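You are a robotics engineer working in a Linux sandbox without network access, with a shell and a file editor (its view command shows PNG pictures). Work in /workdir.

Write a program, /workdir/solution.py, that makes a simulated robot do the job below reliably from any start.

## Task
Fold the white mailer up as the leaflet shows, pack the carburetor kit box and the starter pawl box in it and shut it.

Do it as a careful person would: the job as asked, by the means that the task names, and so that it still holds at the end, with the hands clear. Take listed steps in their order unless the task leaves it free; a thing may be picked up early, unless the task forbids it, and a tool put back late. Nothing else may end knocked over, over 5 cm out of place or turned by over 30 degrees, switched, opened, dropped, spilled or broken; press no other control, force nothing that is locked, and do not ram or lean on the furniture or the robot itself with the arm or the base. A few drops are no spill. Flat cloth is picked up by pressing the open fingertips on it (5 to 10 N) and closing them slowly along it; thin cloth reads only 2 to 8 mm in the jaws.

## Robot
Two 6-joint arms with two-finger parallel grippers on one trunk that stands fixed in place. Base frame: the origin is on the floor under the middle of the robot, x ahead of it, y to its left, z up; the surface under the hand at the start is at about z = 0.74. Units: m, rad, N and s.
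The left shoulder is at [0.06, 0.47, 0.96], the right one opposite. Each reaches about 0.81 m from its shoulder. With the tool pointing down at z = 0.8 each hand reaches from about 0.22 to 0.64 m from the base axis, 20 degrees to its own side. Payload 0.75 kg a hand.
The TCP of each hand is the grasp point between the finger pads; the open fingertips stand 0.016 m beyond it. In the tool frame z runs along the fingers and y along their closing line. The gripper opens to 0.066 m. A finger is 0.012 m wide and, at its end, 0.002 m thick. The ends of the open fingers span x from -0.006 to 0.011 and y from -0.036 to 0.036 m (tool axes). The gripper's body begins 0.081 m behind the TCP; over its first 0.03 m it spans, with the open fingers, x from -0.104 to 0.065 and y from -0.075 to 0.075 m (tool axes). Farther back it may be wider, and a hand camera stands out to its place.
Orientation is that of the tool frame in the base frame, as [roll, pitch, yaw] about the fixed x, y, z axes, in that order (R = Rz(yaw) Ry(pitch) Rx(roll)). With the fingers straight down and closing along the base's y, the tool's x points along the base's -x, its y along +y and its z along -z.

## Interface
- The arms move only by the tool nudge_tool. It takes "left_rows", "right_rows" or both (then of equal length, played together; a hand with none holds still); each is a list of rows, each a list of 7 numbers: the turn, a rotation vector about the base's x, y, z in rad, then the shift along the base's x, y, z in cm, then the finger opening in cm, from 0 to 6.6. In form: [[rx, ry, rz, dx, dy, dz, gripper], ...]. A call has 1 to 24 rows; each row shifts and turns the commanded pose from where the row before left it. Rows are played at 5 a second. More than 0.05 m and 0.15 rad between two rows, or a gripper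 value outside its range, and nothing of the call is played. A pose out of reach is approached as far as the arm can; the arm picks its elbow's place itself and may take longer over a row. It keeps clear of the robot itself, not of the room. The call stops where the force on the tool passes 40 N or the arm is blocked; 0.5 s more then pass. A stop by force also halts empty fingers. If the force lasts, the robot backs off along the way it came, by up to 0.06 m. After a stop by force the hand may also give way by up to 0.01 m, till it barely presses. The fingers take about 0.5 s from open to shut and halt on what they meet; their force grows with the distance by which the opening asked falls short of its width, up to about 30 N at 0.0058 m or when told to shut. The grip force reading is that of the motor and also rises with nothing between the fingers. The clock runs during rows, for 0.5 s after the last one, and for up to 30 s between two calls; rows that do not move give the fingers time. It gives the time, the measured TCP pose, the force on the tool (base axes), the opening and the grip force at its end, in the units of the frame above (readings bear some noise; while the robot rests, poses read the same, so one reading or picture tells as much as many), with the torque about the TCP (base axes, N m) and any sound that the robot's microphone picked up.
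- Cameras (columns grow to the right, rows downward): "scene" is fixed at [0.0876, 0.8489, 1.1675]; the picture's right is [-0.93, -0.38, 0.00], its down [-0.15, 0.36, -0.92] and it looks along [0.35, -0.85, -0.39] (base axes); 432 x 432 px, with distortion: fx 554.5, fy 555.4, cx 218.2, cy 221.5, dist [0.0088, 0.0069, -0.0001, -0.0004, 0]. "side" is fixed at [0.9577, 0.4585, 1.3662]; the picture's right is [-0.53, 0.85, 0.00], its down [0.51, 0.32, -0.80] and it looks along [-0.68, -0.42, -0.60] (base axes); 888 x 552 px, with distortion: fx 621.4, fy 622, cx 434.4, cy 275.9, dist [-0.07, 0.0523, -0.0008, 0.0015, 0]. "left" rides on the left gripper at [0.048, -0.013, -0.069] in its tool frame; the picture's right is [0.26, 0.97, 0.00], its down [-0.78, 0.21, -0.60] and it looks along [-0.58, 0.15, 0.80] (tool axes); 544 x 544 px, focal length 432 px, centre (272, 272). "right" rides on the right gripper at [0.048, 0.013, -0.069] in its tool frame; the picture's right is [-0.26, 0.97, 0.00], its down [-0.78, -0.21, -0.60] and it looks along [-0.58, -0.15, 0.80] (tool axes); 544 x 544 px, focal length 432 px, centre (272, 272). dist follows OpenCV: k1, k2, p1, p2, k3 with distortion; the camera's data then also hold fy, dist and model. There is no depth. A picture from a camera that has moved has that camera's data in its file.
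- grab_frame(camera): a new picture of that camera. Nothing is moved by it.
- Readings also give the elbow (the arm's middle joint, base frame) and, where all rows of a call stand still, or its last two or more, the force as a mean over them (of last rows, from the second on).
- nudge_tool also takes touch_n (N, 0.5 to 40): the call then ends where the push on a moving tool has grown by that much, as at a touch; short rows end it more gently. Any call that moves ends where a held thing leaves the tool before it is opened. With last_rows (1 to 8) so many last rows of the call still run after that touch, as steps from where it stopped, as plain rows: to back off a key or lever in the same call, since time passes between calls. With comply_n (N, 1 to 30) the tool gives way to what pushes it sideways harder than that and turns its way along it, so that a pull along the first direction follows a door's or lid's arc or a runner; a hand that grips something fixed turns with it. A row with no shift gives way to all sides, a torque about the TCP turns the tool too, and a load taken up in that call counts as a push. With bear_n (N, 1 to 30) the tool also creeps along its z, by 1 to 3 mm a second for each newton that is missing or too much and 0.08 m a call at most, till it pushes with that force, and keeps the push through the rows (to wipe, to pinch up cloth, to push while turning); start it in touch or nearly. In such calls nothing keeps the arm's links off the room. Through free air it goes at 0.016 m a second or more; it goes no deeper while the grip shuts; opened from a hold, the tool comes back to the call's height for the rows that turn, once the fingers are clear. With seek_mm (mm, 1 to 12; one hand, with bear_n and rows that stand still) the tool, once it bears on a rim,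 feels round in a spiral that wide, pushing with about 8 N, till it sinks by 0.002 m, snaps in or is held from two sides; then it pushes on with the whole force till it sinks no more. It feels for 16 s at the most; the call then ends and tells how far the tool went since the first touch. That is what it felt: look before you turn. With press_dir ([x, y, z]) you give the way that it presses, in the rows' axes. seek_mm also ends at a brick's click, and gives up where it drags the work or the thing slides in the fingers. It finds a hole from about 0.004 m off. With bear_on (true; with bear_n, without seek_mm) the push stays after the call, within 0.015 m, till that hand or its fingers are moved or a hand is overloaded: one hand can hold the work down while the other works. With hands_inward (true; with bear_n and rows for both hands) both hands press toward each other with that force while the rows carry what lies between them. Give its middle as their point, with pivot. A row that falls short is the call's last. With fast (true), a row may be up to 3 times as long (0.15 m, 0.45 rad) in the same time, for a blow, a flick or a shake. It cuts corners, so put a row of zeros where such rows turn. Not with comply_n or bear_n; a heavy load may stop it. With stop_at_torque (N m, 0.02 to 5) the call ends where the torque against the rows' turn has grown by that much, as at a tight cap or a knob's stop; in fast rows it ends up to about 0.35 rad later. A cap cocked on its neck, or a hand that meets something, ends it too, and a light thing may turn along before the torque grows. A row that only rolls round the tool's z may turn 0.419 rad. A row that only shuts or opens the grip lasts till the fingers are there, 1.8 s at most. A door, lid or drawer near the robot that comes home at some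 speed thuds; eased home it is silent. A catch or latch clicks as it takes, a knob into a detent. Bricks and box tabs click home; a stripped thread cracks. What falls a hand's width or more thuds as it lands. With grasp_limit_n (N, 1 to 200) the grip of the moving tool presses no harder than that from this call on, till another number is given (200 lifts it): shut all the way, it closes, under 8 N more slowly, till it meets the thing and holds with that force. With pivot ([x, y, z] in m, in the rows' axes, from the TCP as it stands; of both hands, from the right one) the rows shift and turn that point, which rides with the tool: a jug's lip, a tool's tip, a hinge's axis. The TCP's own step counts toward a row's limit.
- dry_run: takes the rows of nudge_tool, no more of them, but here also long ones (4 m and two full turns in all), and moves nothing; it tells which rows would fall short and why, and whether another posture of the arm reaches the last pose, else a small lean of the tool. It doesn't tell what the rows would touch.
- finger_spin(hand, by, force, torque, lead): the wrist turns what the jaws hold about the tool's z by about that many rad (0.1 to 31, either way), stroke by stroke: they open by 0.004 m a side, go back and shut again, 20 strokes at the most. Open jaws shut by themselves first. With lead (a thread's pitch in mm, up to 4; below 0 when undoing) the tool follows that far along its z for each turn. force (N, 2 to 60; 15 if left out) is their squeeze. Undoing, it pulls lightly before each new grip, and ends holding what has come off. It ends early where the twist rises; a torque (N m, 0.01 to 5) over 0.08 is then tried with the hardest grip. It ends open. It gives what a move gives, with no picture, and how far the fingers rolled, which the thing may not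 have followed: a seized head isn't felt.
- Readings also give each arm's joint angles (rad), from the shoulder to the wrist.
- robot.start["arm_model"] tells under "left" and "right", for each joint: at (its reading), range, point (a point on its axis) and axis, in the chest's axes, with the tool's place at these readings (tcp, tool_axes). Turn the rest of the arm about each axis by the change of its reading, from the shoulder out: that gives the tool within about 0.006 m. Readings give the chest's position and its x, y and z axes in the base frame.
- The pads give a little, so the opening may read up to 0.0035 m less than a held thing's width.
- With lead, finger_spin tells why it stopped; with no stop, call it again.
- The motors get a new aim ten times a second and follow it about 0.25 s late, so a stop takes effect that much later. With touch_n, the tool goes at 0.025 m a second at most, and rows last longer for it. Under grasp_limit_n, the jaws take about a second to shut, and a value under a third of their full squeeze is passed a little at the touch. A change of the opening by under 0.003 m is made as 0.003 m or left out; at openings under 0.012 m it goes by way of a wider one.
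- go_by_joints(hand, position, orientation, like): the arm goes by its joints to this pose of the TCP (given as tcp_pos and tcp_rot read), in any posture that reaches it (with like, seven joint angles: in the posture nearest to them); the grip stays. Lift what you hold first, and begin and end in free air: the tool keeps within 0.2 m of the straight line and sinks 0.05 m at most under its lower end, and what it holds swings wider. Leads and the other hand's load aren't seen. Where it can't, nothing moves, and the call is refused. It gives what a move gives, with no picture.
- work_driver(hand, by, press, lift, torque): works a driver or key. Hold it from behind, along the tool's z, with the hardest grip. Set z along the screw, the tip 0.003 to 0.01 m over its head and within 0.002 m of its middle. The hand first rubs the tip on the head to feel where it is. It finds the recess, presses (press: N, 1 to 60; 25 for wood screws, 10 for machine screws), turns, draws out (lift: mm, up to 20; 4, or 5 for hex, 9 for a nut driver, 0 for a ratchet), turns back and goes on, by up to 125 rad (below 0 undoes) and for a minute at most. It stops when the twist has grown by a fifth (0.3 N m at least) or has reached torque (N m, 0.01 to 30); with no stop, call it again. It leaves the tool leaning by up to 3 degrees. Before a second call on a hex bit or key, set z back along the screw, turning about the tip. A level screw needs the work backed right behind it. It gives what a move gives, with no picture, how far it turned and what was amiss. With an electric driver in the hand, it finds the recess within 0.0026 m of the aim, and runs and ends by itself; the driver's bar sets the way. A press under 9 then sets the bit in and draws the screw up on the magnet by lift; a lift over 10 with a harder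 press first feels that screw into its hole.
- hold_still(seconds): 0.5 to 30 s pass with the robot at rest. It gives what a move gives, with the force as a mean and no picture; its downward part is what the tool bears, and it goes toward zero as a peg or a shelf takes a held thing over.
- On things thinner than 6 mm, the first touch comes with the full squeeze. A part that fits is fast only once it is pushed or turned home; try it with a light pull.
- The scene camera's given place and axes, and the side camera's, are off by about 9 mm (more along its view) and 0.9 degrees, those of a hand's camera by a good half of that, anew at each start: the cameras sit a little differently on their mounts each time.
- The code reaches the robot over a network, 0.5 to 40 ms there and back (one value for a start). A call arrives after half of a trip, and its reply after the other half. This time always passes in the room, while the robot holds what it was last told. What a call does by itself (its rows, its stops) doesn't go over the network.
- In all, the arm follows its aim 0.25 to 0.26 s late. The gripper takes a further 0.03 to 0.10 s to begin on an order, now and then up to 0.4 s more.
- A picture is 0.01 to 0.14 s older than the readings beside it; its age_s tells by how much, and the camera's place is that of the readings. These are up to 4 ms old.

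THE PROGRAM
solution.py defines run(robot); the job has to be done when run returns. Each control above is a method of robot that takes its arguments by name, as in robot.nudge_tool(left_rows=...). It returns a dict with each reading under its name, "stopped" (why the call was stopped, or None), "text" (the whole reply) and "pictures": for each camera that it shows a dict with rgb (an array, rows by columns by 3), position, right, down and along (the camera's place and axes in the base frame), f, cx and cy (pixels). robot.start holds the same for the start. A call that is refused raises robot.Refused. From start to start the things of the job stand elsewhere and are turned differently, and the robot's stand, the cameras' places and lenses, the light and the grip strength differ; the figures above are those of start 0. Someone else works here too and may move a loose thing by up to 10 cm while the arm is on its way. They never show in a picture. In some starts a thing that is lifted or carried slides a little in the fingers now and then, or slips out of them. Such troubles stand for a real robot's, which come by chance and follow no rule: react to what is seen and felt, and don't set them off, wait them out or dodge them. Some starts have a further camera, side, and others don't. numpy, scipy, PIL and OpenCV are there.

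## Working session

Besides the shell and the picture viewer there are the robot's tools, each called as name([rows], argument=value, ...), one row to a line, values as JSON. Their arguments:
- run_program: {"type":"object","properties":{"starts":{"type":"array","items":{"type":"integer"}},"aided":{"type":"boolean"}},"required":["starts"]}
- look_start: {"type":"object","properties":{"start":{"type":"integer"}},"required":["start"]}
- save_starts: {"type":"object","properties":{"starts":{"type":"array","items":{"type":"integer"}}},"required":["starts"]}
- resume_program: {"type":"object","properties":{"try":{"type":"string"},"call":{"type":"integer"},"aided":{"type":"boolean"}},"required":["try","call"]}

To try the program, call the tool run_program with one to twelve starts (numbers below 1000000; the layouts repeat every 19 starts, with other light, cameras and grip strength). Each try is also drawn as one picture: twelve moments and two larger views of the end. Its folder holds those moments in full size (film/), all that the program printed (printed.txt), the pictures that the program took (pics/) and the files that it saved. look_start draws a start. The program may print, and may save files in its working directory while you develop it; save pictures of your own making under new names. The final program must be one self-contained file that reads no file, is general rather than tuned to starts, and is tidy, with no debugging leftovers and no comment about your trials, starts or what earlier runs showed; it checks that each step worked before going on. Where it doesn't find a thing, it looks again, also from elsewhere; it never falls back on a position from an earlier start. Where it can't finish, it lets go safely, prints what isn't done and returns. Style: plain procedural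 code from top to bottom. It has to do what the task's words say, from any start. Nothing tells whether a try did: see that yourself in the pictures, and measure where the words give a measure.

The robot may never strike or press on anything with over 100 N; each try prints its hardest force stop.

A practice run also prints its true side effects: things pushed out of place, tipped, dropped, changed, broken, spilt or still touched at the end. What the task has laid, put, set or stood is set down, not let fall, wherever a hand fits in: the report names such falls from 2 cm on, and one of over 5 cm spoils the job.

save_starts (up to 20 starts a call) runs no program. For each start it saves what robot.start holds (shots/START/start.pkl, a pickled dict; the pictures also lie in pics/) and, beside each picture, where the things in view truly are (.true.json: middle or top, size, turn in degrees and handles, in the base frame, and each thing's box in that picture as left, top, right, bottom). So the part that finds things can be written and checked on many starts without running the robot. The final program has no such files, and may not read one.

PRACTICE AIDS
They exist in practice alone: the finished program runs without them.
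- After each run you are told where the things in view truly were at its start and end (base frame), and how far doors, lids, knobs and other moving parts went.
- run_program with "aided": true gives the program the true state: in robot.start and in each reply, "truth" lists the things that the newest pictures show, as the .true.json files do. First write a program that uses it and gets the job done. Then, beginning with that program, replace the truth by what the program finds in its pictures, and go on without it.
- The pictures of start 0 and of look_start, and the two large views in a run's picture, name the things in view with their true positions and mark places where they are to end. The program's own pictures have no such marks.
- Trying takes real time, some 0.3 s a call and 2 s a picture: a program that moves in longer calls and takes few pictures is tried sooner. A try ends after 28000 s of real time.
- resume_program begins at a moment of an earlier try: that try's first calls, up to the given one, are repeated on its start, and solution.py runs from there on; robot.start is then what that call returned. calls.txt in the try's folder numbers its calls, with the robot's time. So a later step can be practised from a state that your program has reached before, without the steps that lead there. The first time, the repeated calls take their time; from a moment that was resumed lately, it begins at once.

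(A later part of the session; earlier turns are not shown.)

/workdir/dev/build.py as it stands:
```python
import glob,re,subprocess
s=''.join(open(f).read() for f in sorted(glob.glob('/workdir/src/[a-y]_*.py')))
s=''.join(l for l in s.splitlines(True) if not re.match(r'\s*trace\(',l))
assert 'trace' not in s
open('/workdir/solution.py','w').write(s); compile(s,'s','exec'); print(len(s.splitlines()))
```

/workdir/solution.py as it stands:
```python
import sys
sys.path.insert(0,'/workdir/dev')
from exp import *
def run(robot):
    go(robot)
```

```bash
cd /workdir/dev; timeout 550 ./dp d6.py 2>&1 | tail -30; cd ..; python dev/build.py; python dev/lint.py; sed -n 1,330p solution.py
```

```text
True rq[1.7 -0.1 1.3 0.6]
('STEP', 'fold the back')
   TIGHT right ['start_wall:104'] 2
('STEP', 'fold the back')
('STEP', 'fold the front')
('STEP', 'fold the front')
('STEP', 'set the mailer straight')
('STEP', 'fold the right back ear')
('STEP', 'fold the right front ear')
('STEP', 'fold the left back ear')
('STEP', 'fold the left front ear')
('STEP', 'set the mailer straight')
('STEP', 'fold the right outer')
   TIGHT right ['sweep:197'] 6
   TIGHT right ['sweep:197'] 5
('STEP', 'fold the right outer')
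   TIGHT right ['lock_side:340'] 8
('STEP', 'fold the left outer')
   TIGHT left ['sweep:197'] 6
   TIGHT left ['sweep:197'] 5
('STEP', 'fold the left outer')
   TIGHT left ['lock_side:340'] 8
('STEP', 'pack the carburetor kit box')
('STEP', 'pack the carburetor kit box')
('STEP', 'pack the starter pawl box')
('STEP', 'fold the flap')
('STEP', 'fold the right wing')
('STEP', 'fold the left wing')
('STEP', 'fold the lid')
done
2048
unused top ['run']
undefined until {'doubt', 'tries'}
undefined fold {'doubt'}
nodoc run
"""Fold the white mailer, pack the carburetor kit box and the starter pawl box in it, and shut it.

The flat blank serves as a target on which both arms and all cameras are calibrated. From then on a model of the
mailer, its place and the angle of each crease, is fitted to new pictures after every step, and a step that did not
take is done again. Card springs back, so each crease is bent well beyond the angle at which it is to rest.

A pose is (position, axes) of the fingertips in the base frame, in m. Places on the mailer are in mm in its own frame:
X to the right along its floor, Y toward its lid, z up from the table. They are given for its right side and mirrored
for the left hand. Angles of folds and of the tool are in degrees.
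"""
import cv2
import numpy as np
from scipy.ndimage import map_coordinates
from scipy.optimize import least_squares
from scipy.spatial.transform import Rotation

# ---------------------------------------------------------------- figures

TABLE = 0.74
CARD = 0.0028
SIDE = {"left": 1, "right": -1}
OTHER = {"left": "right", "right": "left"}
FIXED = ("scene", "side")
EX, EY, EZ = np.eye(3)

UPPER_ARM, FOREARM, HAND = np.hypot(0.3, 0.06), 0.3, 0.1997
TIP = np.array([0.0036, 0.0, 0.016])  # middle of the fingers' ends, from the TCP
STIFFNESS = np.array([70.0, 265.0, 227.0, 78.0, 75.0, 30.0])  # of each joint, N m / rad
OPEN = 66.0

NOW = {}  # the robot, its last reply and what is known of the mailer
ARM = {}  # per hand: command, grip and calibration


class Stuck(Exception):
    """A step that cannot be finished."""


# ---------------------------------------------------------------- geometry

def unit(v):
    v = np.asarray(v, float)
    return v / np.linalg.norm(v)


def rot(v):
    return cv2.Rodrigues(np.asarray(v, float))[0]


def rotvec(R):
    return Rotation.from_matrix(R).as_rotvec()


def turn(axis, degrees):
    return rot(np.asarray(axis, float) * np.radians(degrees))


def tilted(azimuth, tilt, spin=0.0):
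    """Tool axes: leaning by tilt from straight down, pointing toward azimuth, spun about z."""
    return turn(EZ, azimuth) @ turn(EY, 180 - tilt) @ turn(EZ, spin)


def shoulder(hand):
    return np.array([0.06, 0.47 * SIDE[hand], 0.96])


def forward(hand, q):
    """TCP pose for six joint angles."""
    s = -SIDE[hand]
    R = rot(EZ * s * q[0]) @ rot(EY * q[1])
    p = shoulder(hand) + R @ [0.06, 0, 0.3]
    R = R @ rot(EY * q[2]) @ rot(EZ * s * q[3])
    p = p + R[:, 2] * FOREARM
    R = R @ rot(EY * q[4]) @ rot(EZ * s * q[5])
    return p + R[:, 2] * HAND, R


def inverse(hand, p, R):
    """Joint angles for a TCP pose; the arm is stretched out where the pose is too far."""
    s = -SIDE[hand]
    w = p - HAND * R[:, 2] - shoulder(hand)
    d = min(np.linalg.norm(w), UPPER_ARM + FOREARM - 1e-5)
    swing, crank = np.arctan2(w[1], w[0]), np.arctan2(0.06, 0.3)
    lift = np.arctan2(np.hypot(w[0], w[1]), w[2]) - crank
    lift -= np.arccos((UPPER_ARM ** 2 + d * d - FOREARM ** 2) / (2 * UPPER_ARM * d))
    elbow = np.pi + crank - np.arccos((UPPER_ARM ** 2 + FOREARM ** 2 - d * d) / (2 * UPPER_ARM * FOREARM))
    M = (rot(EZ * swing) @ rot(EY * (lift + elbow))).T @ R
    return np.array([s * swing, lift, elbow, s * np.arctan2(M[1, 2], M[0, 2]),
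                     np.arccos(np.clip(M[2, 2], -1, 1)), s * np.arctan2(M[2, 1], -M[2, 0])])


def tip_from_joints(hand, q, cal=None):
    """True fingertip pose for joint readings. cal: joint offsets, shoulder shift, tool shift."""
    cal = ARM[hand]["cal"] if cal is None else cal
    p, R = forward(hand, q + cal[:6])
    return p + cal[6:9] + R @ (TIP + cal[9:12]), R


def joints_for_tip(hand, pose):
    cal = ARM[hand]["cal"]
    p, R = pose
    return inverse(hand, p - cal[6:9] - R @ (TIP + cal[9:12]), R) - cal[:6]


def read_pose(hand, reply):
    return np.array(reply[hand + "_tcp_pos"]), Rotation.from_euler("xyz", reply[hand + "_tcp_rot"]).as_matrix()


def joints(hand):
    return inverse(hand, *read_pose(hand, NOW["reply"]))


def tip(hand):
    return tip_from_joints(hand, joints(hand))


def reachable(hand, pose):
    q = joints_for_tip(hand, pose)
    return q[1] < 1.2 and 0.5 < q[2] < 2.45 and abs(q[3]) < 2.6 and 0.2 < q[4] < 2.1 and abs(q[5]) < 2.95


def jacobian(hand, q):
    return np.array([tip_from_joints(hand, q + step)[0] - tip_from_joints(hand, q - step)[0]
                     for step in np.eye(6) * 1e-4]).T / 2e-4


def pressed(hand, pose, force):
    """The pose to aim at, so that the soft arm pushes with this force on something at that pose."""
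    q = joints_for_tip(hand, pose)
    return tip_from_joints(hand, q + jacobian(hand, q).T @ force / STIFFNESS)


def droop(q):
    """How far each joint gives under the arm's own weight."""
    s, c = np.sin(q[1] + q[2]), np.cos(q[1] + q[2])
    elbow = 0.06 * np.cos(q[1]) + 0.3 * np.sin(q[1])
    hand = 0.3 * s + 0.1 * (np.cos(q[4]) * s + np.sin(q[4]) * np.cos(q[3]) * c)
    return np.array([0, 0.063 * elbow + 0.026 * hand, 0.03 * hand, -0.02 * np.sin(q[4]) * np.sin(q[3]) * s,
                     0.007 * (np.sin(q[4]) * c + np.cos(q[4]) * np.cos(q[3]) * s), 0])


def trail(q):
    """How far each joint trails its aim by friction."""
    return np.array([5.5, 4.0, 6.2, 1.2, 2.0, 5.5]) * 1e-3 + np.abs(droop(q)) * [0, 0.5, 0.2, 0.1, 0, 0]


def blend(a, b, t):
    return a[0] + (b[0] - a[0]) * t, rot(rotvec(b[1] @ a[1].T) * t) @ a[1]


# ---------------------------------------------------------------- moving

def begin(robot):
    NOW.update(robot=robot, reply=robot.start, place=None, folds=dict.fromkeys(PANELS, 0.0), boxes={}, leaflet=0.58,
               carrying=None, clicks=0, packed=[])
    for hand in SIDE:
        ARM[hand] = dict(cal=np.zeros(15), sag=np.zeros(6), mount=nominal_mount(hand), pictures=[],
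                         grip=round(robot.start[hand + "_finger_gap"] * 1000, 1))
    command_anew({hand: park_pose(hand) for hand in outward(SIDE)})


def restart_command(hand):
    """After a stop the robot's command is the measured pose."""
    ARM[hand].update(command=read_pose(hand, NOW["reply"]), aim=joints(hand), goal=tip(hand), way=np.zeros(6))


def command_anew(poses):
    """Send both hands to fingertip poses given outright, so that the rows' starting point is known."""
    for _ in range(3):
        stopped = False
        for hand, pose in poses.items():
            q = joints_for_tip(hand, pose)
            p, R = forward(hand, q - droop(q) - ARM[hand]["sag"])
            try:
                NOW["reply"] = NOW["robot"].go_by_joints(
                    hand=hand, position=p.tolist(), orientation=Rotation.from_matrix(R).as_euler("xyz").tolist(),
                    like=list(NOW["reply"][hand + "_joint angles"]))
                ARM[hand].update(command=(p, R), aim=q, goal=pose, way=np.zeros(6))
                stopped |= bool(NOW["reply"]["stopped"])
            except NOW["robot"].Refused:
                restart_command(hand)
        if not stopped:
            return
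    for hand in poses:
        restart_command(hand)


def play(paths, grips=None, free=False, **options):
    """Play one fingertip pose a row, leading each joint by its friction. True if not stopped.

    After a move in free air the joints' sag is learnt from where they came to rest.
    """
    count = len(next(iter(paths.values())))
    for first in range(0, count, 24):
        rows = {}
        for hand, path in paths.items():
            arm = ARM[hand]
            rows[hand + "_rows"] = []
            for i in range(first, min(first + 24, count)):
                if grips and hand in grips:
                    arm["grip"] = float(np.broadcast_to(grips[hand], count)[i])
                q = joints_for_tip(hand, path[i])
                arm["way"] = np.clip(arm["way"] + (q - arm["aim"]) / 0.001, -1, 1)
                p, R = forward(hand, q - droop(q) - arm["sag"] + arm["way"] * trail(q))
                spin, shift = rotvec(R @ arm["command"][1].T), p - arm["command"][0]
                spin *= min(1, 0.148 / (np.linalg.norm(spin) + 1e-9))
                shift *= min(1, 0.049 / (np.linalg.norm(shift) + 1e-9))
                rows[hand + "_rows"].append([*map(float, spin), *map(float, shift * 100), arm["grip"] / 10])
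                arm.update(aim=q, goal=path[i], command=(arm["command"][0] + shift, rot(spin) @ arm["command"][1]))
        try:
            reply = NOW["reply"] = NOW["robot"].nudge_tool(**rows, **options)
        except NOW["robot"].Refused as refusal:
            raise Stuck("a move was refused (%s)" % refusal)
        NOW["clicks"] += "click" in reply["text"]
        if "left the tool" in (reply["stopped"] or ""):
            row = min(first + int(reply["stopped"].split()[3]), count) - 1
            command_anew({hand: paths[hand][row] if hand in paths else ARM[hand]["goal"] for hand in SIDE})
            rest = {hand: np.broadcast_to(values, count)[row:] for hand, values in (grips or {}).items()}
            return not NOW["carrying"] and play({hand: path[row:] for hand, path in paths.items()}, rest, **options)
        if reply["stopped"] or any("hand out of reach" in key for key in reply):
            for hand in SIDE if reply["stopped"] else paths:
                restart_command(hand)
            short = max(np.linalg.norm(tip(hand)[0] - paths[hand][-1][0]) for hand in paths)
            return not reply["stopped"] and short < 0.015
    if free:
        for hand in paths:
            arm = ARM[hand]
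            arm["aim"] = joints(hand)
            arm["sag"] += 0.5 * (arm["aim"] - inverse(hand, *arm["command"]) - droop(arm["aim"])
                                 + arm["way"] * trail(arm["aim"]) - arm["sag"])
    return True


def spaced(hand, poses, step):
    """Distance along a chain of poses from the hand's last goal on, in rows of step mm."""
    chain = [ARM[hand]["goal"]] + poses
    return [max(np.linalg.norm(b[0] - a[0]) * 1000 / step, np.linalg.norm(rotvec(b[1] @ a[1].T)) / 0.1)
            for a, b in zip(chain, chain[1:])]


def move(step=15.0, grips=None, free=False, options=None, **goals):
    """Straight lines through each hand's pose or list of poses, both hands in step."""
    goals = {hand: goal if isinstance(goal, list) else [goal] for hand, goal in goals.items()}
    legs = max(len(poses) for poses in goals.values())
    goals = {hand: poses + poses[-1:] * (legs - len(poses)) for hand, poses in goals.items()}
    counts = np.ceil(np.max([spaced(hand, poses, step) for hand, poses in goals.items()], axis=0) + 1e-6)
    paths = {}
    for hand, poses in goals.items():
        chain = [ARM[hand]["goal"]] + poses
        paths[hand] = [blend(a, b, k / n) for a, b, n in zip(chain, chain[1:], counts) for k in np.arange(1, n + 1)]
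    return play(paths, grips, free, **(options or {}))


def settle(hand):
    """In free air: correct until the fingertips are where they were sent."""
    for _ in range(3):
        if np.linalg.norm(tip(hand)[0] - ARM[hand]["goal"][0]) > 0.0015:
            play({hand: [ARM[hand]["goal"]] * 2}, free=True)


def grip(rows=3, options=None, **openings):
    """Open or shut hands (mm) where they stand."""
    play({hand: [ARM[hand]["goal"]] * rows for hand in openings}, openings, **(options or {}))


def gap(hand):
    return NOW["reply"][hand + "_finger_gap"] * 1000


def dwell(seconds):
    """Keep a crease bent for a while, so that the card takes the fold."""
    NOW["reply"] = NOW["robot"].hold_still(seconds=seconds)


# ---------------------------------------------------------------- the mailer's shape

def mirrored(points, sx=1, sy=1):
    points = [(x * sx, y * sy) for x, y in points]
    return points if sx * sy > 0 else points[::-1]


def blank_panels():
    """name: (parent, point on the crease, its axis, outline), in mm on the flat blank.

    X runs to the right along the floor, Y toward the lid.
    """
    ear = [(85, 55), (128, 55), (131.5, 58.5), (131.5, 102.5), (107, 117.5), (85, 118.7)]
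    panels = {
        "floor": (None, (0, 0), (1, 0), [(-88.2, -51.5), (88.2, -51.5), (88.2, 51.5), (-88.2, 51.5)]),
        "front": ("floor", (0, -51.5), (-1, 0), [(-85, -120.5), (-10, -120.5), (-7, -113.8), (0, -111), (7, -113.8),
                                                 (10, -120.5), (85, -120.5), (85, -51.5), (-85, -51.5)]),
        "back": ("floor", (0, 51.5), (1, 0), [(-85, 51.5), (85, 51.5), (85, 120.7), (-85, 120.7)]),
        "lid": ("back", (0, 120.7), (1, 0), [(-77, 120.7), (77, 120.7), (77, 220.1), (-77, 220.1)]),
        "flap": ("lid", (0, 220.1), (1, 0), [(-72, 220.1), (72, 220.1), (70, 262), (67.5, 272), (60, 279.5), (50, 282),
                                             (-50, 282), (-60, 279.5), (-67.5, 272), (-70, 262)])}
    for hand, side in SIDE.items():
        s = -side
        for name, parent, x, outline in (
                ("front ear", "front", 85, mirrored(ear, 1, -1)),
                ("back ear", "back", 85, ear),
                ("outer", "floor", 88.2, [(88.2, -53), (157.3, -53), (157.3, 53), (88.2, 53)]),
                ("top", hand + " outer", 157.3, [(157.3, -49.5), (164.1, -49.3), (164.1, 49.3), (157.3, 49.5)]),
                ("inner", hand + " top", 164.1, [(164.1, -49.3), (231.5, -46.2), (231.5, -9), (234.3, -8), (234.3, 8),
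                                                 (231.5, 9), (231.5, 46.2), (164.1, 49.3)]),
                ("wing", "lid", 77, [(77, 123), (86, 124), (96, 127.5), (108, 134), (122, 146.5), (136, 164.5),
                                     (136, 191.5), (77, 213.5)])):
            panels[hand + " " + name] = (parent, (x * s, 0), (0, -s), mirrored(outline, s))
    return panels


PANELS = blank_panels()


def panel_frames(place, folds):
    """Each panel's (R, t) from the flat blank (m, z = 0 in mid card) to the base frame."""
    frames = {"floor": (rot(EZ * place[2]), np.array([place[0], place[1], TABLE + CARD / 2]))}
    for name, (parent, point, axis, _) in PANELS.items():
        if parent:
            R0, t0 = frames[parent]
            point, R = np.array([*point, 0]) / 1000, turn([*axis, 0], folds.get(name, 0))
            frames[name] = (R0 @ R, t0 + R0 @ (point - R @ point))
    return frames


def blank_outline(step):
    """Points (m) on the flat blank's rim, with their outward normals."""
    polygons = [np.array(panel[3], np.float32) for panel in PANELS.values()]
    points, normals = [], []
    for polygon in polygons:
        for a, b in zip(polygon, np.roll(polygon, -1, 0)):
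```

```bash
cd /workdir; sed -n 330,900p solution.py
```

```text
        for a, b in zip(polygon, np.roll(polygon, -1, 0)):
            length = np.linalg.norm(b - a)
            normal, count = np.array([b[1] - a[1], a[0] - b[0]]) / length, max(int(length / step), 1)
            for t in (np.arange(count) + 0.5) / count:
                p = a + (b - a) * t
                beyond = tuple(map(float, p + normal * 5))
                if length > 3 and all(cv2.pointPolygonTest(other, beyond, False) < 0 for other in polygons):
                    points.append([*p / 1000, CARD / 2])
                    normals.append([*normal, 0])
    return np.array(points), np.array(normals)


RIM, RIM_OUT = blank_outline(5)


def blank_map():
    """The flat blank at 2 px a mm from (-300, -200) on: each panel's number, and 255 off the card."""
    labels = np.full((1100, 1200), 255, np.uint8)
    for number, panel in enumerate(PANELS.values()):
        cv2.fillPoly(labels, [np.round((np.array(panel[3]) + [300, 200]) * 2).astype(np.int32)], number)
    return labels


LABELS = blank_map()
CARD_AREA = cv2.morphologyEx((LABELS < 255).astype(np.uint8), cv2.MORPH_CLOSE, np.ones((9, 9)))
OFF_CARD = (cv2.distanceTransform((LABELS == 255).astype(np.uint8), cv2.DIST_L2, 5)
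            - cv2.distanceTransform(CARD_AREA, cv2.DIST_L2, 5)) / 2


def on_blank(chart, points):
    """What a chart of the flat blank holds at these points (mm)."""
    cells = np.clip((points[..., :2] + [300, 200]) * 2 + 0.5, 0, [1199, 1099]).astype(int)
    return chart[cells[..., 1], cells[..., 0]]


def off_card(points):
    """How far (mm) these points lie outside the flat blank; inside it, less than zero."""
    return on_blank(OFF_CARD, points)


def at(x, y, z):
    """Base-frame point for mm in the mailer's frame, z from the table."""
    place = NOW["place"]
    return np.array([place[0], place[1], TABLE]) + rot(EZ * place[2]) @ np.array([x, y, z]) / 1000


def pose_at(point, axes):
    """Fingertip pose from a point (mm) and tool axes in the mailer's frame."""
    return at(*point), rot(EZ * NOW["place"][2]) @ axes


def in_mailer(p):
    return (p - at(0, 0, 0)) @ rot(EZ * NOW["place"][2]) * 1000


# ---------------------------------------------------------------- ways through free air

def hand_blocks(hand, opening):
    """The gripper as boxes (low corner, high corner) in the fingertip frame."""
    lens = -13 * SIDE[hand]
    blocks = [[(-24, -77, -117), (26, 77, -90)], [(20, lens - 12, -109), (63, lens + 12, -87)],
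              [(-115, -35, -155), (-40, 35, -110)], [(-42, -38, -250), (30, 38, -117)]]
    for x0, x1, y0, y1, z0, z1 in ((-9, 8, 0, 7, -14, 0), (-15, 12, 1, 14, -30, -14),
                                   (-22, 17, 3, 22, -48, -30), (-29, 24, 5, 28, -90, -48)):
        blocks += [[(x0, opening / 2 + y0, z0), (x1, opening / 2 + y1, z1)],
                   [(x0, -opening / 2 - y1, z0), (x1, -opening / 2 - y0, z1)]]
    return np.array(blocks, float) / 1000


def lattice(low, high, step):
    axes = [np.linspace(a, b, int((b - a) / step) + 2) for a, b in zip(low, high)]
    return np.stack(np.meshgrid(*axes), -1).reshape(-1, len(axes))


def forearm_points(hand, q, pose):
    R = rot(EZ * -SIDE[hand] * q[0]) @ rot(EY * q[1])
    elbow, wrist = shoulder(hand) + R @ [0.06, 0, 0.3], pose[0] - pose[1][:, 2] * (HAND + TIP[2])
    return wrist + np.linspace(0, 1, 7)[:, None] * (elbow - wrist)


def panel_points(outline):
    polygon = np.array(outline, np.float32)
    points = [p for p in lattice(polygon.min(0), polygon.max(0), 14)
              if cv2.pointPolygonTest(polygon, (float(p[0]), float(p[1])), False) >= 0]
    return np.c_[np.vstack([points, polygon]) / 1000, np.zeros(len(points) + len(polygon))]


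PANEL_POINTS = {name: panel_points(panel[3]) for name, panel in PANELS.items()}


def obstacles(hand):
    """Points on the mailer, the small boxes and the other arm, and each point's radius."""
    other = OTHER[hand]
    p, R = pose = tip(other)
    points = [p + lattice(*block, 0.025) @ R.T for block in hand_blocks(other, gap(other))]
    if NOW["place"] is not None:
        points += [t + PANEL_POINTS[name] @ R.T for name, (R, t) in panel_frames(NOW["place"], NOW["folds"]).items()]
    for box in (box for box in NOW["boxes"].values() if box is not NOW["carrying"]):
        points.append(box["middle"] + lattice(-box["size"] / 2, box["size"] / 2, 0.02) @ rot(EZ * box["yaw"]).T)
    points = np.vstack(points + [forearm_points(other, joints(other), pose)])
    return points, np.r_[np.zeros(len(points) - 7), np.full(7, 0.05)]


def room(hand, q, blocks, points, radii):
    """How far (m) the arm at these joint angles is from everything else."""
    p, R = pose = tip_from_joints(hand, q)
    near = np.linalg.norm(points - p + R[:, 2] * 0.11, axis=1) < 0.23
    local = ((points[near] - p) @ R)[:, None]
    beyond = np.maximum(blocks[:, 0] - local, local - blocks[:, 1])
    gaps = np.linalg.norm(np.maximum(beyond, 0), axis=2) + np.minimum(beyond.max(2), 0) - radii[near, None]
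    arm = np.linalg.norm(points[:, None] - forearm_points(hand, q, pose), axis=2) - radii[:, None] - 0.045
    picks = np.array(np.meshgrid([0, 1], [0, 1], [0, 1])).reshape(3, -1).T
    x, y, z = (p + blocks[:, picks, [0, 1, 2]].reshape(-1, 3) @ R.T).T
    return min(gaps.min(initial=1), arm.min(), z.min() - TABLE - 0.005, np.maximum(x - 0.17, z - 0.825).min(),
               np.hypot(x - 0.06, np.abs(y) - 0.47).min() - 0.08, (NOW["leaflet"] + 0.3 * (z - TABLE) - x).min())


def travel(a, b):
    """Roughly how far (m) the hand's parts go between two sets of joint angles."""
    return np.linalg.norm((b - a) * [0.5, 0.5, 0.45, 0.2, 0.25, 0.14])


def route(hand, start, end, opening):
    """Joint angles to pass on a clear way, by two random trees that grow toward each other."""
    blocks, (points, radii) = hand_blocks(hand, opening), obstacles(hand)
    ends = [(q, room(hand, q, blocks, points, radii) - 0.003) for q in (start, end)]

    def clear(a, b):
        count = int(travel(a, b) / 0.012) + 1
        for q in a + (b - a) * np.arange(1, count + 1)[:, None] / count:
            needed = min([0.025] + [space + 0.2 * travel(q, tight) for tight, space in ends])
            if room(hand, q, blocks, points, radii) < needed:
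                return False
        return True

    if clear(start, end):
        return [start, end]
    random, trees = np.random.default_rng(0), [[[start]], [[end]]]
    for k in range(1200):
        mine, theirs = trees[k % 2], trees[1 - k % 2]
        target = start + (end - start) * random.uniform() + random.normal(size=6) * [0.3, 0.25, 0.3, 0.3, 0.3, 0.3]
        target = np.clip(target, [-3, -3, 0.5, -2.7, 0.25, -2.95], [3, 1.2, 2.45, 2.7, 2.0, 2.95])
        branch = min(mine, key=lambda way: travel(way[-1], target))
        new = branch[-1] + (target - branch[-1]) * min(1, random.uniform(0.03, 0.15) / travel(branch[-1], target))
        if not clear(branch[-1], new):
            continue
        mine.append(branch + [new])
        meeting = min(theirs, key=lambda way: travel(way[-1], new))
        if clear(new, meeting[-1]):
            way = mine[-1] + meeting[::-1] if k % 2 == 0 else meeting + mine[-1][::-1]
            short = [0]
            while short[-1] < len(way) - 1:
                short.append(next(i for i in range(len(way) - 1, short[-1], -1)
                                  if i == short[-1] + 1 or clear(way[short[-1]], way[i])))
            return [way[i] for i in short]
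    raise Stuck("no clear way for the %s hand" % hand)


def fly(hand, pose, opening=None):
    """Through free air and round what stands in the way, joint by joint."""
    opening = ARM[hand]["grip"] if opening is None else opening
    way = route(hand, joints_for_tip(hand, ARM[hand]["goal"]), joints_for_tip(hand, pose),
                opening if opening > 0 else max(gap(hand), 0) * (ARM[hand]["grip"] == 0))
    path = []
    for a, b in zip(way, way[1:]):
        poses = [tip_from_joints(hand, a + (b - a) * t) for t in np.linspace(0, 1, 9)]
        count = 2 + int(8 * max(max(np.linalg.norm(u[0] - v[0]) / 0.03, np.linalg.norm(rotvec(u[1] @ v[1].T)) / 0.115)
                                for u, v in zip(poses, poses[1:])))
        path += [tip_from_joints(hand, a + (b - a) * t) for t in [*np.arange(1, count) / count, 1 - 0.3 / count, 1]]
    if not play({hand: path}, {hand: opening}, free=True):
        raise Stuck("the %s hand was stopped on its way" % hand)


# ---------------------------------------------------------------- cameras

def camera_as_read(picture):
    axes = np.c_[picture["right"], picture["down"], picture["along"]]
    return np.array(picture["position"], float), Rotation.from_matrix(axes).as_matrix()


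def project(points, camera, picture):
    """Pixels for points in the base frame, with the picture's lens."""
    local = (points - camera[0]) @ camera[1]
    depth = np.maximum(local[..., 2], 1e-3)
    x, y = local[..., 0] / depth, local[..., 1] / depth
    if "dist" in picture:
        k1, k2, p1, p2, k3 = picture["dist"]
        r = np.minimum(x * x + y * y, 1.2)
        m = 1 + k1 * r + k2 * r * r + k3 * r ** 3
        x, y = x * m + 2 * p1 * x * y + p2 * (r + 2 * x * x), y * m + p1 * (r + 2 * y * y) + 2 * p2 * x * y
    return np.stack([x * picture["f"] + picture["cx"] - 0.5,
                     y * picture.get("fy", picture["f"]) + picture["cy"] - 0.5], -1)


def sample(image, uv):
    return map_coordinates(image, [uv[..., 1], uv[..., 0]], order=1, mode="nearest")


def inside(uv, picture, margin=3):
    height, width = picture["rgb"].shape[:2]
    return (uv.min(-1) > margin) & (uv[..., 0] < width - 1 - margin) & (uv[..., 1] < height - 1 - margin)


def nominal_mount(hand):
    """The hand camera's pose in the fingertip frame, as designed."""
    s = SIDE[hand]
    axes = np.c_[[0.256 * s, 0.9666, 0], [-0.7757, 0.2056 * s, -0.5967], [-0.5768, 0.1528 * s, 0.8024]]
    return np.array([0.0478, -0.0127 * s, -0.0692]) - TIP, Rotation.from_matrix(axes).as_matrix()


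def hand_camera(hand, q, cal=None):
    cal = ARM[hand]["cal"] if cal is None else cal
    p, R = tip_from_joints(hand, q, cal)
    place, axes = ARM[hand]["mount"]
    return p + R @ place, R @ rot(cal[12:15]) @ axes


def snap(name):
    """A new picture; a hand's picture carries the joint readings and the finger opening."""
    picture = dict(NOW["robot"].grab_frame(camera=name)["pictures"][name], name=name)
    if name in SIDE:
        picture.update(joints=joints(name), gap=gap(name))
    return picture


def camera_of(picture):
    if picture["name"] in SIDE:
        return hand_camera(picture["name"], picture["joints"])
    return NOW.get(picture["name"]) or camera_as_read(picture)


def strongest_steps(image, uv, normals, reach, skip=None):
    """Along each normal, where the image falls most steeply, and by how much."""
    s = np.arange(-reach - 2, reach + 2.1, 0.5)
    spots = uv[:, None] + normals[:, None] * s[None, :, None]
    values = sample(image, spots)
    fall, s = values[:, :-4] - values[:, 4:], s[2:-2]
    if skip is not None:
        fall[sample(skip, spots)[:, 2:-2] > 0] = 0
    best = np.argmax(fall * (1 - 0.3 * np.abs(s) / (reach + 2)), 1)
    top = fall[np.arange(len(best)), best]
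    weight = np.maximum(fall - 0.6 * top[:, None], 0) * (np.abs(np.arange(len(s)) - best[:, None]) < 5)
    return uv + normals * ((weight * s).sum(1) / (weight.sum(1) + 1e-9))[:, None], top


def finger_edges(picture, mount):
    """Pixels on the fingers' outlines near their ends, with outward normals."""
    corners = np.array([[8.5, 2.3, 0], [16.6, 19.8, -40], [8.5, 0, 0], [-1.3, 0, 0], [-15.7, 4.1, -40]])
    points, normals = [], []
    for s in (-1, 1):
        ends = (corners + [-TIP[0] * 1000, picture["gap"] / 2, 0]) * [1, s, 1] / 1000
        for a, b, sign, count in ((0, 1, 1, 12), (2, 3, -1, 6), (3, 4, -1, 12)):
            uv = project(ends[a] + (ends[b] - ends[a]) * np.linspace(0.1, 0.8, count)[:, None], mount, picture)
            along = unit(uv[-1] - uv[0])
            points.append(uv)
            normals.append(np.tile(np.array([along[1], -along[0]]) * s * sign, (count, 1)))
    return np.vstack(points), np.vstack(normals)


def fit_mount(hand, pictures):
    """Where the camera sits on the hand, from the open fingers' outlines in its pictures."""
    place, axes = nominal_mount(hand)
    picture = pictures[0]
    red = np.percentile([p["rgb"][..., 0] for p in pictures], 75, axis=0)
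    dark = -cv2.GaussianBlur(np.minimum(red, 130).astype(np.float32), (0, 0), 0.8)
    x = np.zeros(6)

    def mount(x):
        return place + x[:3] * 0.004, rot(x[3:] * 0.007) @ axes

    for reach in (70, 50, 30, 15, 8, 4, 3):
        uv, normals = finger_edges(picture, mount(x))
        found, fall = strongest_steps(dark, uv, normals, reach)
        good = (fall > 12) & inside(uv, picture)
        x = least_squares(lambda x: np.r_[((finger_edges(picture, mount(x))[0] - found) * normals).sum(1)[good]
                                          / max(reach / 6, 0.5), x], x, loss="soft_l1").x
    ARM[hand]["mount"] = mount(x)


def finger_mask(picture):
    """Where the picture's own fingers may be."""
    mask = np.zeros(picture["rgb"].shape[:2], np.uint8)
    if picture["name"] in SIDE:
        body = np.array([[-6.5, -1, 1.5], [6.5, -1, 1.5], [-6.5, 4, 1.5], [6.5, 4, 1.5], [-24, 2, -50], [18, 2, -50],
                         [-24, 26, -50], [18, 26, -50], [-33, 2, -75], [20, 2, -62], [-33, 36, -75], [20, 36, -62]])
        for s in (-1, 1):
            uv = project((body + [0, picture["gap"] / 2, 0]) * [1, s, 1] / 1000, ARM[picture["name"]]["mount"], picture)
            cv2.fillConvexPoly(mask, cv2.convexHull(np.clip(uv, -5000, 5000).astype(np.int32)), 1)
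    return mask


def from_above(picture, camera, xs, ys, height):
    """The picture laid on a level plane (rows along ys, columns along xs), and where it is valid."""
    gx, gy = np.meshgrid(xs, ys)
    points = np.dstack([gx, gy, np.full_like(gx, height)])
    uv = project(points, camera, picture).astype(np.float32)
    rgb = cv2.remap(cv2.GaussianBlur(picture["rgb"], (0, 0), 0.8), uv[..., 0], uv[..., 1], cv2.INTER_LINEAR)
    hidden = cv2.remap(finger_mask(picture), uv[..., 0], uv[..., 1], cv2.INTER_NEAREST)
    ahead = (points - camera[0]) @ camera[1][:, 2] > 0.02
    return rgb.astype(np.float32), inside(uv, picture) & ahead & (hidden == 0)


# ---------------------------------------------------------------- the flat blank

def paleness(rgb):
    """High on white card and paper, low on wood, whether lit or shaded."""
    return np.log((rgb[..., 2] + 6.0) / (rgb[..., 0] + 6.0))


def pale_limit(picture):
    """The paleness midway between that of the wood and that of the card, for this picture's camera."""
    key = "limit " + picture["name"]
    if key not in NOW:
        rims = [at(0, 0, 0) + (RIM + RIM_OUT * out) @ rot(EZ * NOW["place"][2]).T for out in (0.008, -0.008)]
        uv = [project(rim, camera_of(picture), picture) for rim in rims]
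        NOW[key] = np.mean([np.median(sample(paleness(picture["rgb"]), u[inside(u, picture)])) for u in uv])
    return NOW[key]


def search_blank(picture, camera, near=None):
    """The flat blank's place (x, y, yaw) whose rim best parts pale card from brown wood."""
    cell = 0.004
    xs, ys = np.arange(-0.15, 0.9, cell), np.arange(-0.7, 0.7, cell)
    rgb, valid = from_above(picture, camera, xs, ys, TABLE + CARD)
    valid &= rgb[..., 0] > 45
    pale = paleness(rgb)
    weight = cv2.GaussianBlur(valid.astype(np.float32), (0, 0), 1.5)
    pale = cv2.GaussianBlur(pale * valid, (0, 0), 1.5) / (weight + 1e-3)
    slope = np.dstack([cv2.Sobel(pale, -1, 1, 0), cv2.Sobel(pale, -1, 0, 1)]) / 8
    slope *= ((weight > 0.8) / np.maximum(np.linalg.norm(slope, axis=2), 0.05))[..., None]
    half, best = 75, (-1.0, None)
    yaws = np.arange(-180, 180, 3.0) if near is None else np.degrees(near[2]) + np.arange(-21, 22, 3.0)
    gx, gy = np.meshgrid(xs[half:-half], ys[half:-half])
    allowed = gx > 0.12 if near is None else np.hypot(gx - near[0], gy - near[1]) < 0.13
    for yaw in yaws:
        R = turn(EZ, yaw)
        spots = np.round((RIM @ R.T)[:, :2] / cell).astype(int) + half
        pattern = np.zeros((2 * half + 1, 2 * half + 1, 2), np.float32)
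        pattern[spots[:, 1], spots[:, 0]] = -(RIM_OUT @ R.T)[:, :2]
        score = cv2.matchTemplate(slope.astype(np.float32), pattern, cv2.TM_CCORR) * allowed / len(RIM)
        k = np.unravel_index(score.argmax(), score.shape)
        if score[k] > best[0]:
            best = (float(score[k]), np.array([gx[k], gy[k], np.radians(yaw)]))
    return best


def fit_camera_to_blank(picture, camera, place, reaches=(30, 20, 12, 8, 5, 4, 3)):
    """The camera's pose in the blank's frame, its covariance and the count of rim points that fit."""
    R, t = panel_frames(place, {})["floor"]
    start = (R.T @ (camera[0] - t), R.T @ camera[1])
    rgb = picture["rgb"].astype(np.float32)
    blue = cv2.GaussianBlur(np.log(rgb[..., 2] + 8), (0, 0), 0.8)
    skip = finger_mask(picture) | cv2.dilate((cv2.blur(rgb[..., 0], (3, 3)) < 40).astype(np.uint8), np.ones((5, 5)))
    x = np.zeros(6)

    def moved(x):
        return start[0] + x[:3], rot(x[3:]) @ start[1]

    for reach in reaches:
        uv = project(RIM, moved(x), picture)
        along = project(RIM + np.cross(EZ, RIM_OUT) * 1e-3, moved(x), picture) - uv
        normals = -np.c_[along[:, 1], -along[:, 0]] / (np.linalg.norm(along, axis=1)[:, None] + 1e-9)
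        facing = ((moved(x)[0] - RIM) * RIM_OUT).sum(1) > 0
        rim = RIM - np.outer(facing, EZ) * CARD * 0.3
        found, fall = strongest_steps(blue, uv, normals, reach, skip)
        seen = inside(uv, picture) & (sample(skip, uv) == 0)
        good = seen & (fall > 0.15)
        if good.sum() < 25:
            return None
        scale = max(reach / 6, 0.5) * np.where(facing[good], 3.0, 1.0)
        fit = least_squares(lambda x: np.r_[((project(rim[good], moved(x), picture) - found[good])
                                             * normals[good]).sum(1) / scale, x[:3] / 0.02, x[3:] / 0.08],
                            x, loss="cauchy", x_scale=[0.01] * 3 + [0.03] * 3)
        x = fit.x
    fitting = int((np.abs(fit.fun[:-6]) < 2.5).sum())
    if fitting < 0.6 * seen.sum():
        return None
    return moved(x), np.linalg.inv(fit.jac.T @ fit.jac) * 4, fitting


def fit_arms(views, place):
    """Both arms' calibration and the blank's place, from pictures with known poses over the blank."""
    spread = np.array([0.02] * 3 + [0.07] * 3 + [0.005] * 3 + [0.001] * 3 + [0.005] * 3)
    weights = [np.linalg.inv(np.linalg.cholesky(cov + np.diag([4e-4 ** 2] * 3 + [1.5e-3 ** 2] * 3)))
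               for _, _, cov in views]

    def unpack(x):
        both = np.r_[np.zeros(6), x[30:33] * 0.005, np.zeros(6)]
        return ({"left": x[:15] * spread + both, "right": x[15:30] * spread + both},
                place + x[33:] * [0.05, 0.05, 0.2])

    def errors(x):
        cals, where = unpack(x)
        R, t = rot(EZ * where[2]), np.array([where[0], where[1], TABLE + CARD / 2])
        out = [x]
        for (picture, seen, _), weight in zip(views, weights):
            p, axes = hand_camera(picture["name"], picture["joints"], cals[picture["name"]])
            out.append(weight @ np.r_[R.T @ (p - t) - seen[0], rotvec(R.T @ axes @ seen[1].T)])
        return np.concatenate(out)

    x = least_squares(errors, np.zeros(36), max_nfev=8).x
    fit = least_squares(errors, x, loss="soft_l1", f_scale=2.0, max_nfev=25)
    cals, NOW["place"] = unpack(fit.x)
    for hand in SIDE:
        ARM[hand]["cal"] = cals[hand]
        ARM[hand]["goal"] = tip_from_joints(hand, ARM[hand]["aim"])


# ---------------------------------------------------------------- first look and calibration

# ways to look at the blank: veer from the shoulder's line, tilt, spin (degrees), and distance (m)
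VIEWS = [(0, 0, 0, 0.36), (20, 30, 60, 0.24), (-25, 25, 90, 0.33), (25, 42, 130, 0.3),
         (25, 25, -90, 0.33), (0, 10, -45, 0.24), (-25, 42, -130, 0.3), (0, 30, -110, 0.22)]


def park_pose(hand):
    return np.array([0.32, 0.36 * SIDE[hand], 0.97]), tilted(-20 * SIDE[hand], 0)


def heading(hand, point):
    d = point - shoulder(hand)
    return np.degrees(np.arctan2(d[1], d[0]))


def view_pose(hand, target, axes, distance):
    """The fingertip pose with these axes whose camera looks at target from that distance."""
    place, camera_axes = ARM[hand]["mount"]
    return target - axes @ camera_axes[:, 2] * distance - axes @ place, axes


def roomy(hand, pose):
    """In reach, and clear of everything."""
    return (reachable(hand, pose)
            and room(hand, joints_for_tip(hand, pose), hand_blocks(hand, OPEN), *obstacles(hand)) > 0.018)


def outward(hands):
    """The hands in the order in which they should leave the work: the innermost first."""
    return sorted(hands, key=lambda hand: SIDE[hand] * tip(hand)[0][1])


def retreat():
    """Let go and draw both hands back."""
    command_anew({hand: tip(hand) for hand in SIDE})
    if NOW["carrying"]:
        put_back()
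    grip(4, {"grasp_limit_n": 200}, **{hand: min(max(gap(hand) + 12, 30), OPEN) for hand in SIDE})
    for hand in SIDE:
        pose = raised(tip(hand), 4)
        if pose[0][2] < TABLE + 0.17:
            move(step=10, **{hand: [pose, drawn_back(pose, 75)]})


def fly_empty(hand, pose):
    """Fly the open hand to a pose, drawing back and starting afresh if it is held up."""
    try:
        fly(hand, pose, OPEN)
    except Stuck:
        retreat()
        fly(hand, pose, OPEN)


def park(*hands):
    for hand in outward(hands):
        fly_empty(hand, park_pose(hand))


def find_blank():
    """The flat blank's rough place, from the fixed cameras and, if need be, from the hands'."""
    pictures = [snap(name) for name in FIXED if name in NOW["robot"].start["pictures"]]
    score, place = max((search_blank(p, camera_of(p)) for p in pictures), key=lambda found: found[0])
    for hand, x in (("left", 0.34), ("right", 0.34), ("left", 0.44), ("right", 0.44)):
        if score > 0.3:
            break
        fly_empty(hand, view_pose(hand, np.array([x, 0, TABLE]), tilted(-60 * SIDE[hand], 0), 0.42))
        picture = snap(hand)
        score, place = max((score, place), search_blank(picture, camera_of(picture)), key=lambda found: found[0])
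        park(hand)
    if score < 0.2:
        raise Stuck("the flat mailer was not found")
    NOW["place"] = place


def blank_view(picture, reaches=(30, 20, 12, 8, 5, 4, 3)):
    camera = camera_of(picture)
    return fit_camera_to_blank(picture, camera, search_blank(picture, camera, NOW["place"])[1], reaches)


def fixed_views():
    """Pictures of the fixed cameras, each with the camera's pose over the flat blank, or None."""
    pictures = [snap(name) for name in FIXED if name in NOW["robot"].start["pictures"]]
    return [(picture, blank_view(picture, (12, 8, 5, 4, 3, 2))) for picture in pictures]


def blank_pictures(hand, angles):
    """Pictures of the flat blank by a hand's camera, from these ways of looking."""
    pictures, side = [], SIDE[hand]
    for veer, tilt, spin, distance in angles:
        targets = [at(0, 45, 0) + EY * side * back for back in (0, 0.04, 0.08, 0.12)]
        poses = (view_pose(hand, target, tilted(heading(hand, target) + veer * side, tilt, spin * side), distance)
                 for target in targets)
        pose = next((pose for pose in poses if roomy(hand, pose)), None)
        if pose:
            fly_empty(hand, pose)
            pictures.append(snap(hand))
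    park(hand)
    if pictures:
        ARM[hand]["pictures"] += pictures
        fit_mount(hand, ARM[hand]["pictures"])
    return pictures


def calibrate(angles):
    """Learn from pictures of the flat blank where the hands and the fixed cameras truly are. Gives the pictures.

    They are taken again if the fixed cameras show that the blank was moved meanwhile.
    """
    for _ in range(3):
        before = fixed_views()
        pictures = blank_pictures("left", angles) + blank_pictures("right", angles)
        after = fixed_views()
        shifts = [np.median(np.abs(project(RIM, old[0], picture) - project(RIM, new[0], picture))) if old and new
                  else np.inf for (picture, old), (_, new) in zip(before, after) if old or new]
        views = [(picture, *fit[:2]) for picture, fit in zip(pictures, map(blank_view, pictures)) if fit]
        if min(shifts, default=0) < 1.5 and min(sum(view[0]["name"] == hand for view in views) for hand in SIDE) > 1:
            break
        find_blank()
        angles = VIEWS
    else:
        raise Stuck("the hands' cameras did not see the flat mailer well")
    fit_arms(views, NOW["place"])
    R, t = panel_frames(NOW["place"], {})["floor"]
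    for picture, fit in after:
        if fit:
            NOW[picture["name"]] = (t + R @ fit[0][0], R @ fit[0][1])
    return pictures + [picture for picture, _ in after]


def find_leaflet(pictures):
    """How far ahead the leaflet's foot stands: the first long run of paper beyond the blank."""
    cell = 0.004
    xs, ys = np.arange(0.45, 0.85, cell), np.arange(-0.45, 0.45, cell)
    local = in_mailer(np.dstack([*np.meshgrid(xs, ys), np.full((len(ys), len(xs)), TABLE)]))
    votes, seen = 0, 0
    for picture in pictures:
        rgb, valid = from_above(picture, camera_of(picture), xs, ys, TABLE)
        valid &= rgb[..., 0] > 45
        if valid.any():
            bright = rgb[..., 0] > 0.7 * np.median(rgb[..., 0][valid])
            votes, seen = votes + (valid & bright & (paleness(rgb) > pale_limit(picture))), seen + valid
    paper = (votes > 0.5 * seen) & (off_card(local) > 12)
    runs = np.flatnonzero(paper.sum(0) * cell > 0.12)
    if len(runs):
        NOW["leaflet"] = max(xs[runs[0]] - 0.008, 0.56)


# ---------------------------------------------------------------- edges in pictures

def edge_view(picture):
    """A picture made ready for fitting: its camera, its slopes, and how edge-like each pixel is in eight directions."""
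    rgb = picture["rgb"].astype(np.float32)
    logs = cv2.GaussianBlur(np.log(rgb[..., ::2] + 15), (0, 0), 0.9)
    slopes = [cv2.Sobel(logs, -1, 1, 0) / 8, cv2.Sobel(logs, -1, 0, 1) / 8]
    dark = cv2.morphologyEx((cv2.blur(rgb.max(2), (3, 3)) < 48).astype(np.uint8), cv2.MORPH_OPEN, np.ones((7, 7)))
    hidden = finger_mask(picture) | cv2.dilate(dark, np.ones((7, 7))) * (picture["name"] in FIXED)
    total = (slopes[0] ** 2 + slopes[1] ** 2).sum(2)
    fine, coarse = [], []
    for angle in np.arange(8) * np.pi / 8:
        power = ((slopes[0] * np.cos(angle) + slopes[1] * np.sin(angle)) ** 2).sum(2)
        edge = power / (power + 0.05 ** 2) * (power / (total + 1e-9)) ** 6 * (hidden == 0)
        edge = cv2.GaussianBlur(edge, (0, 0), 0.8)
```

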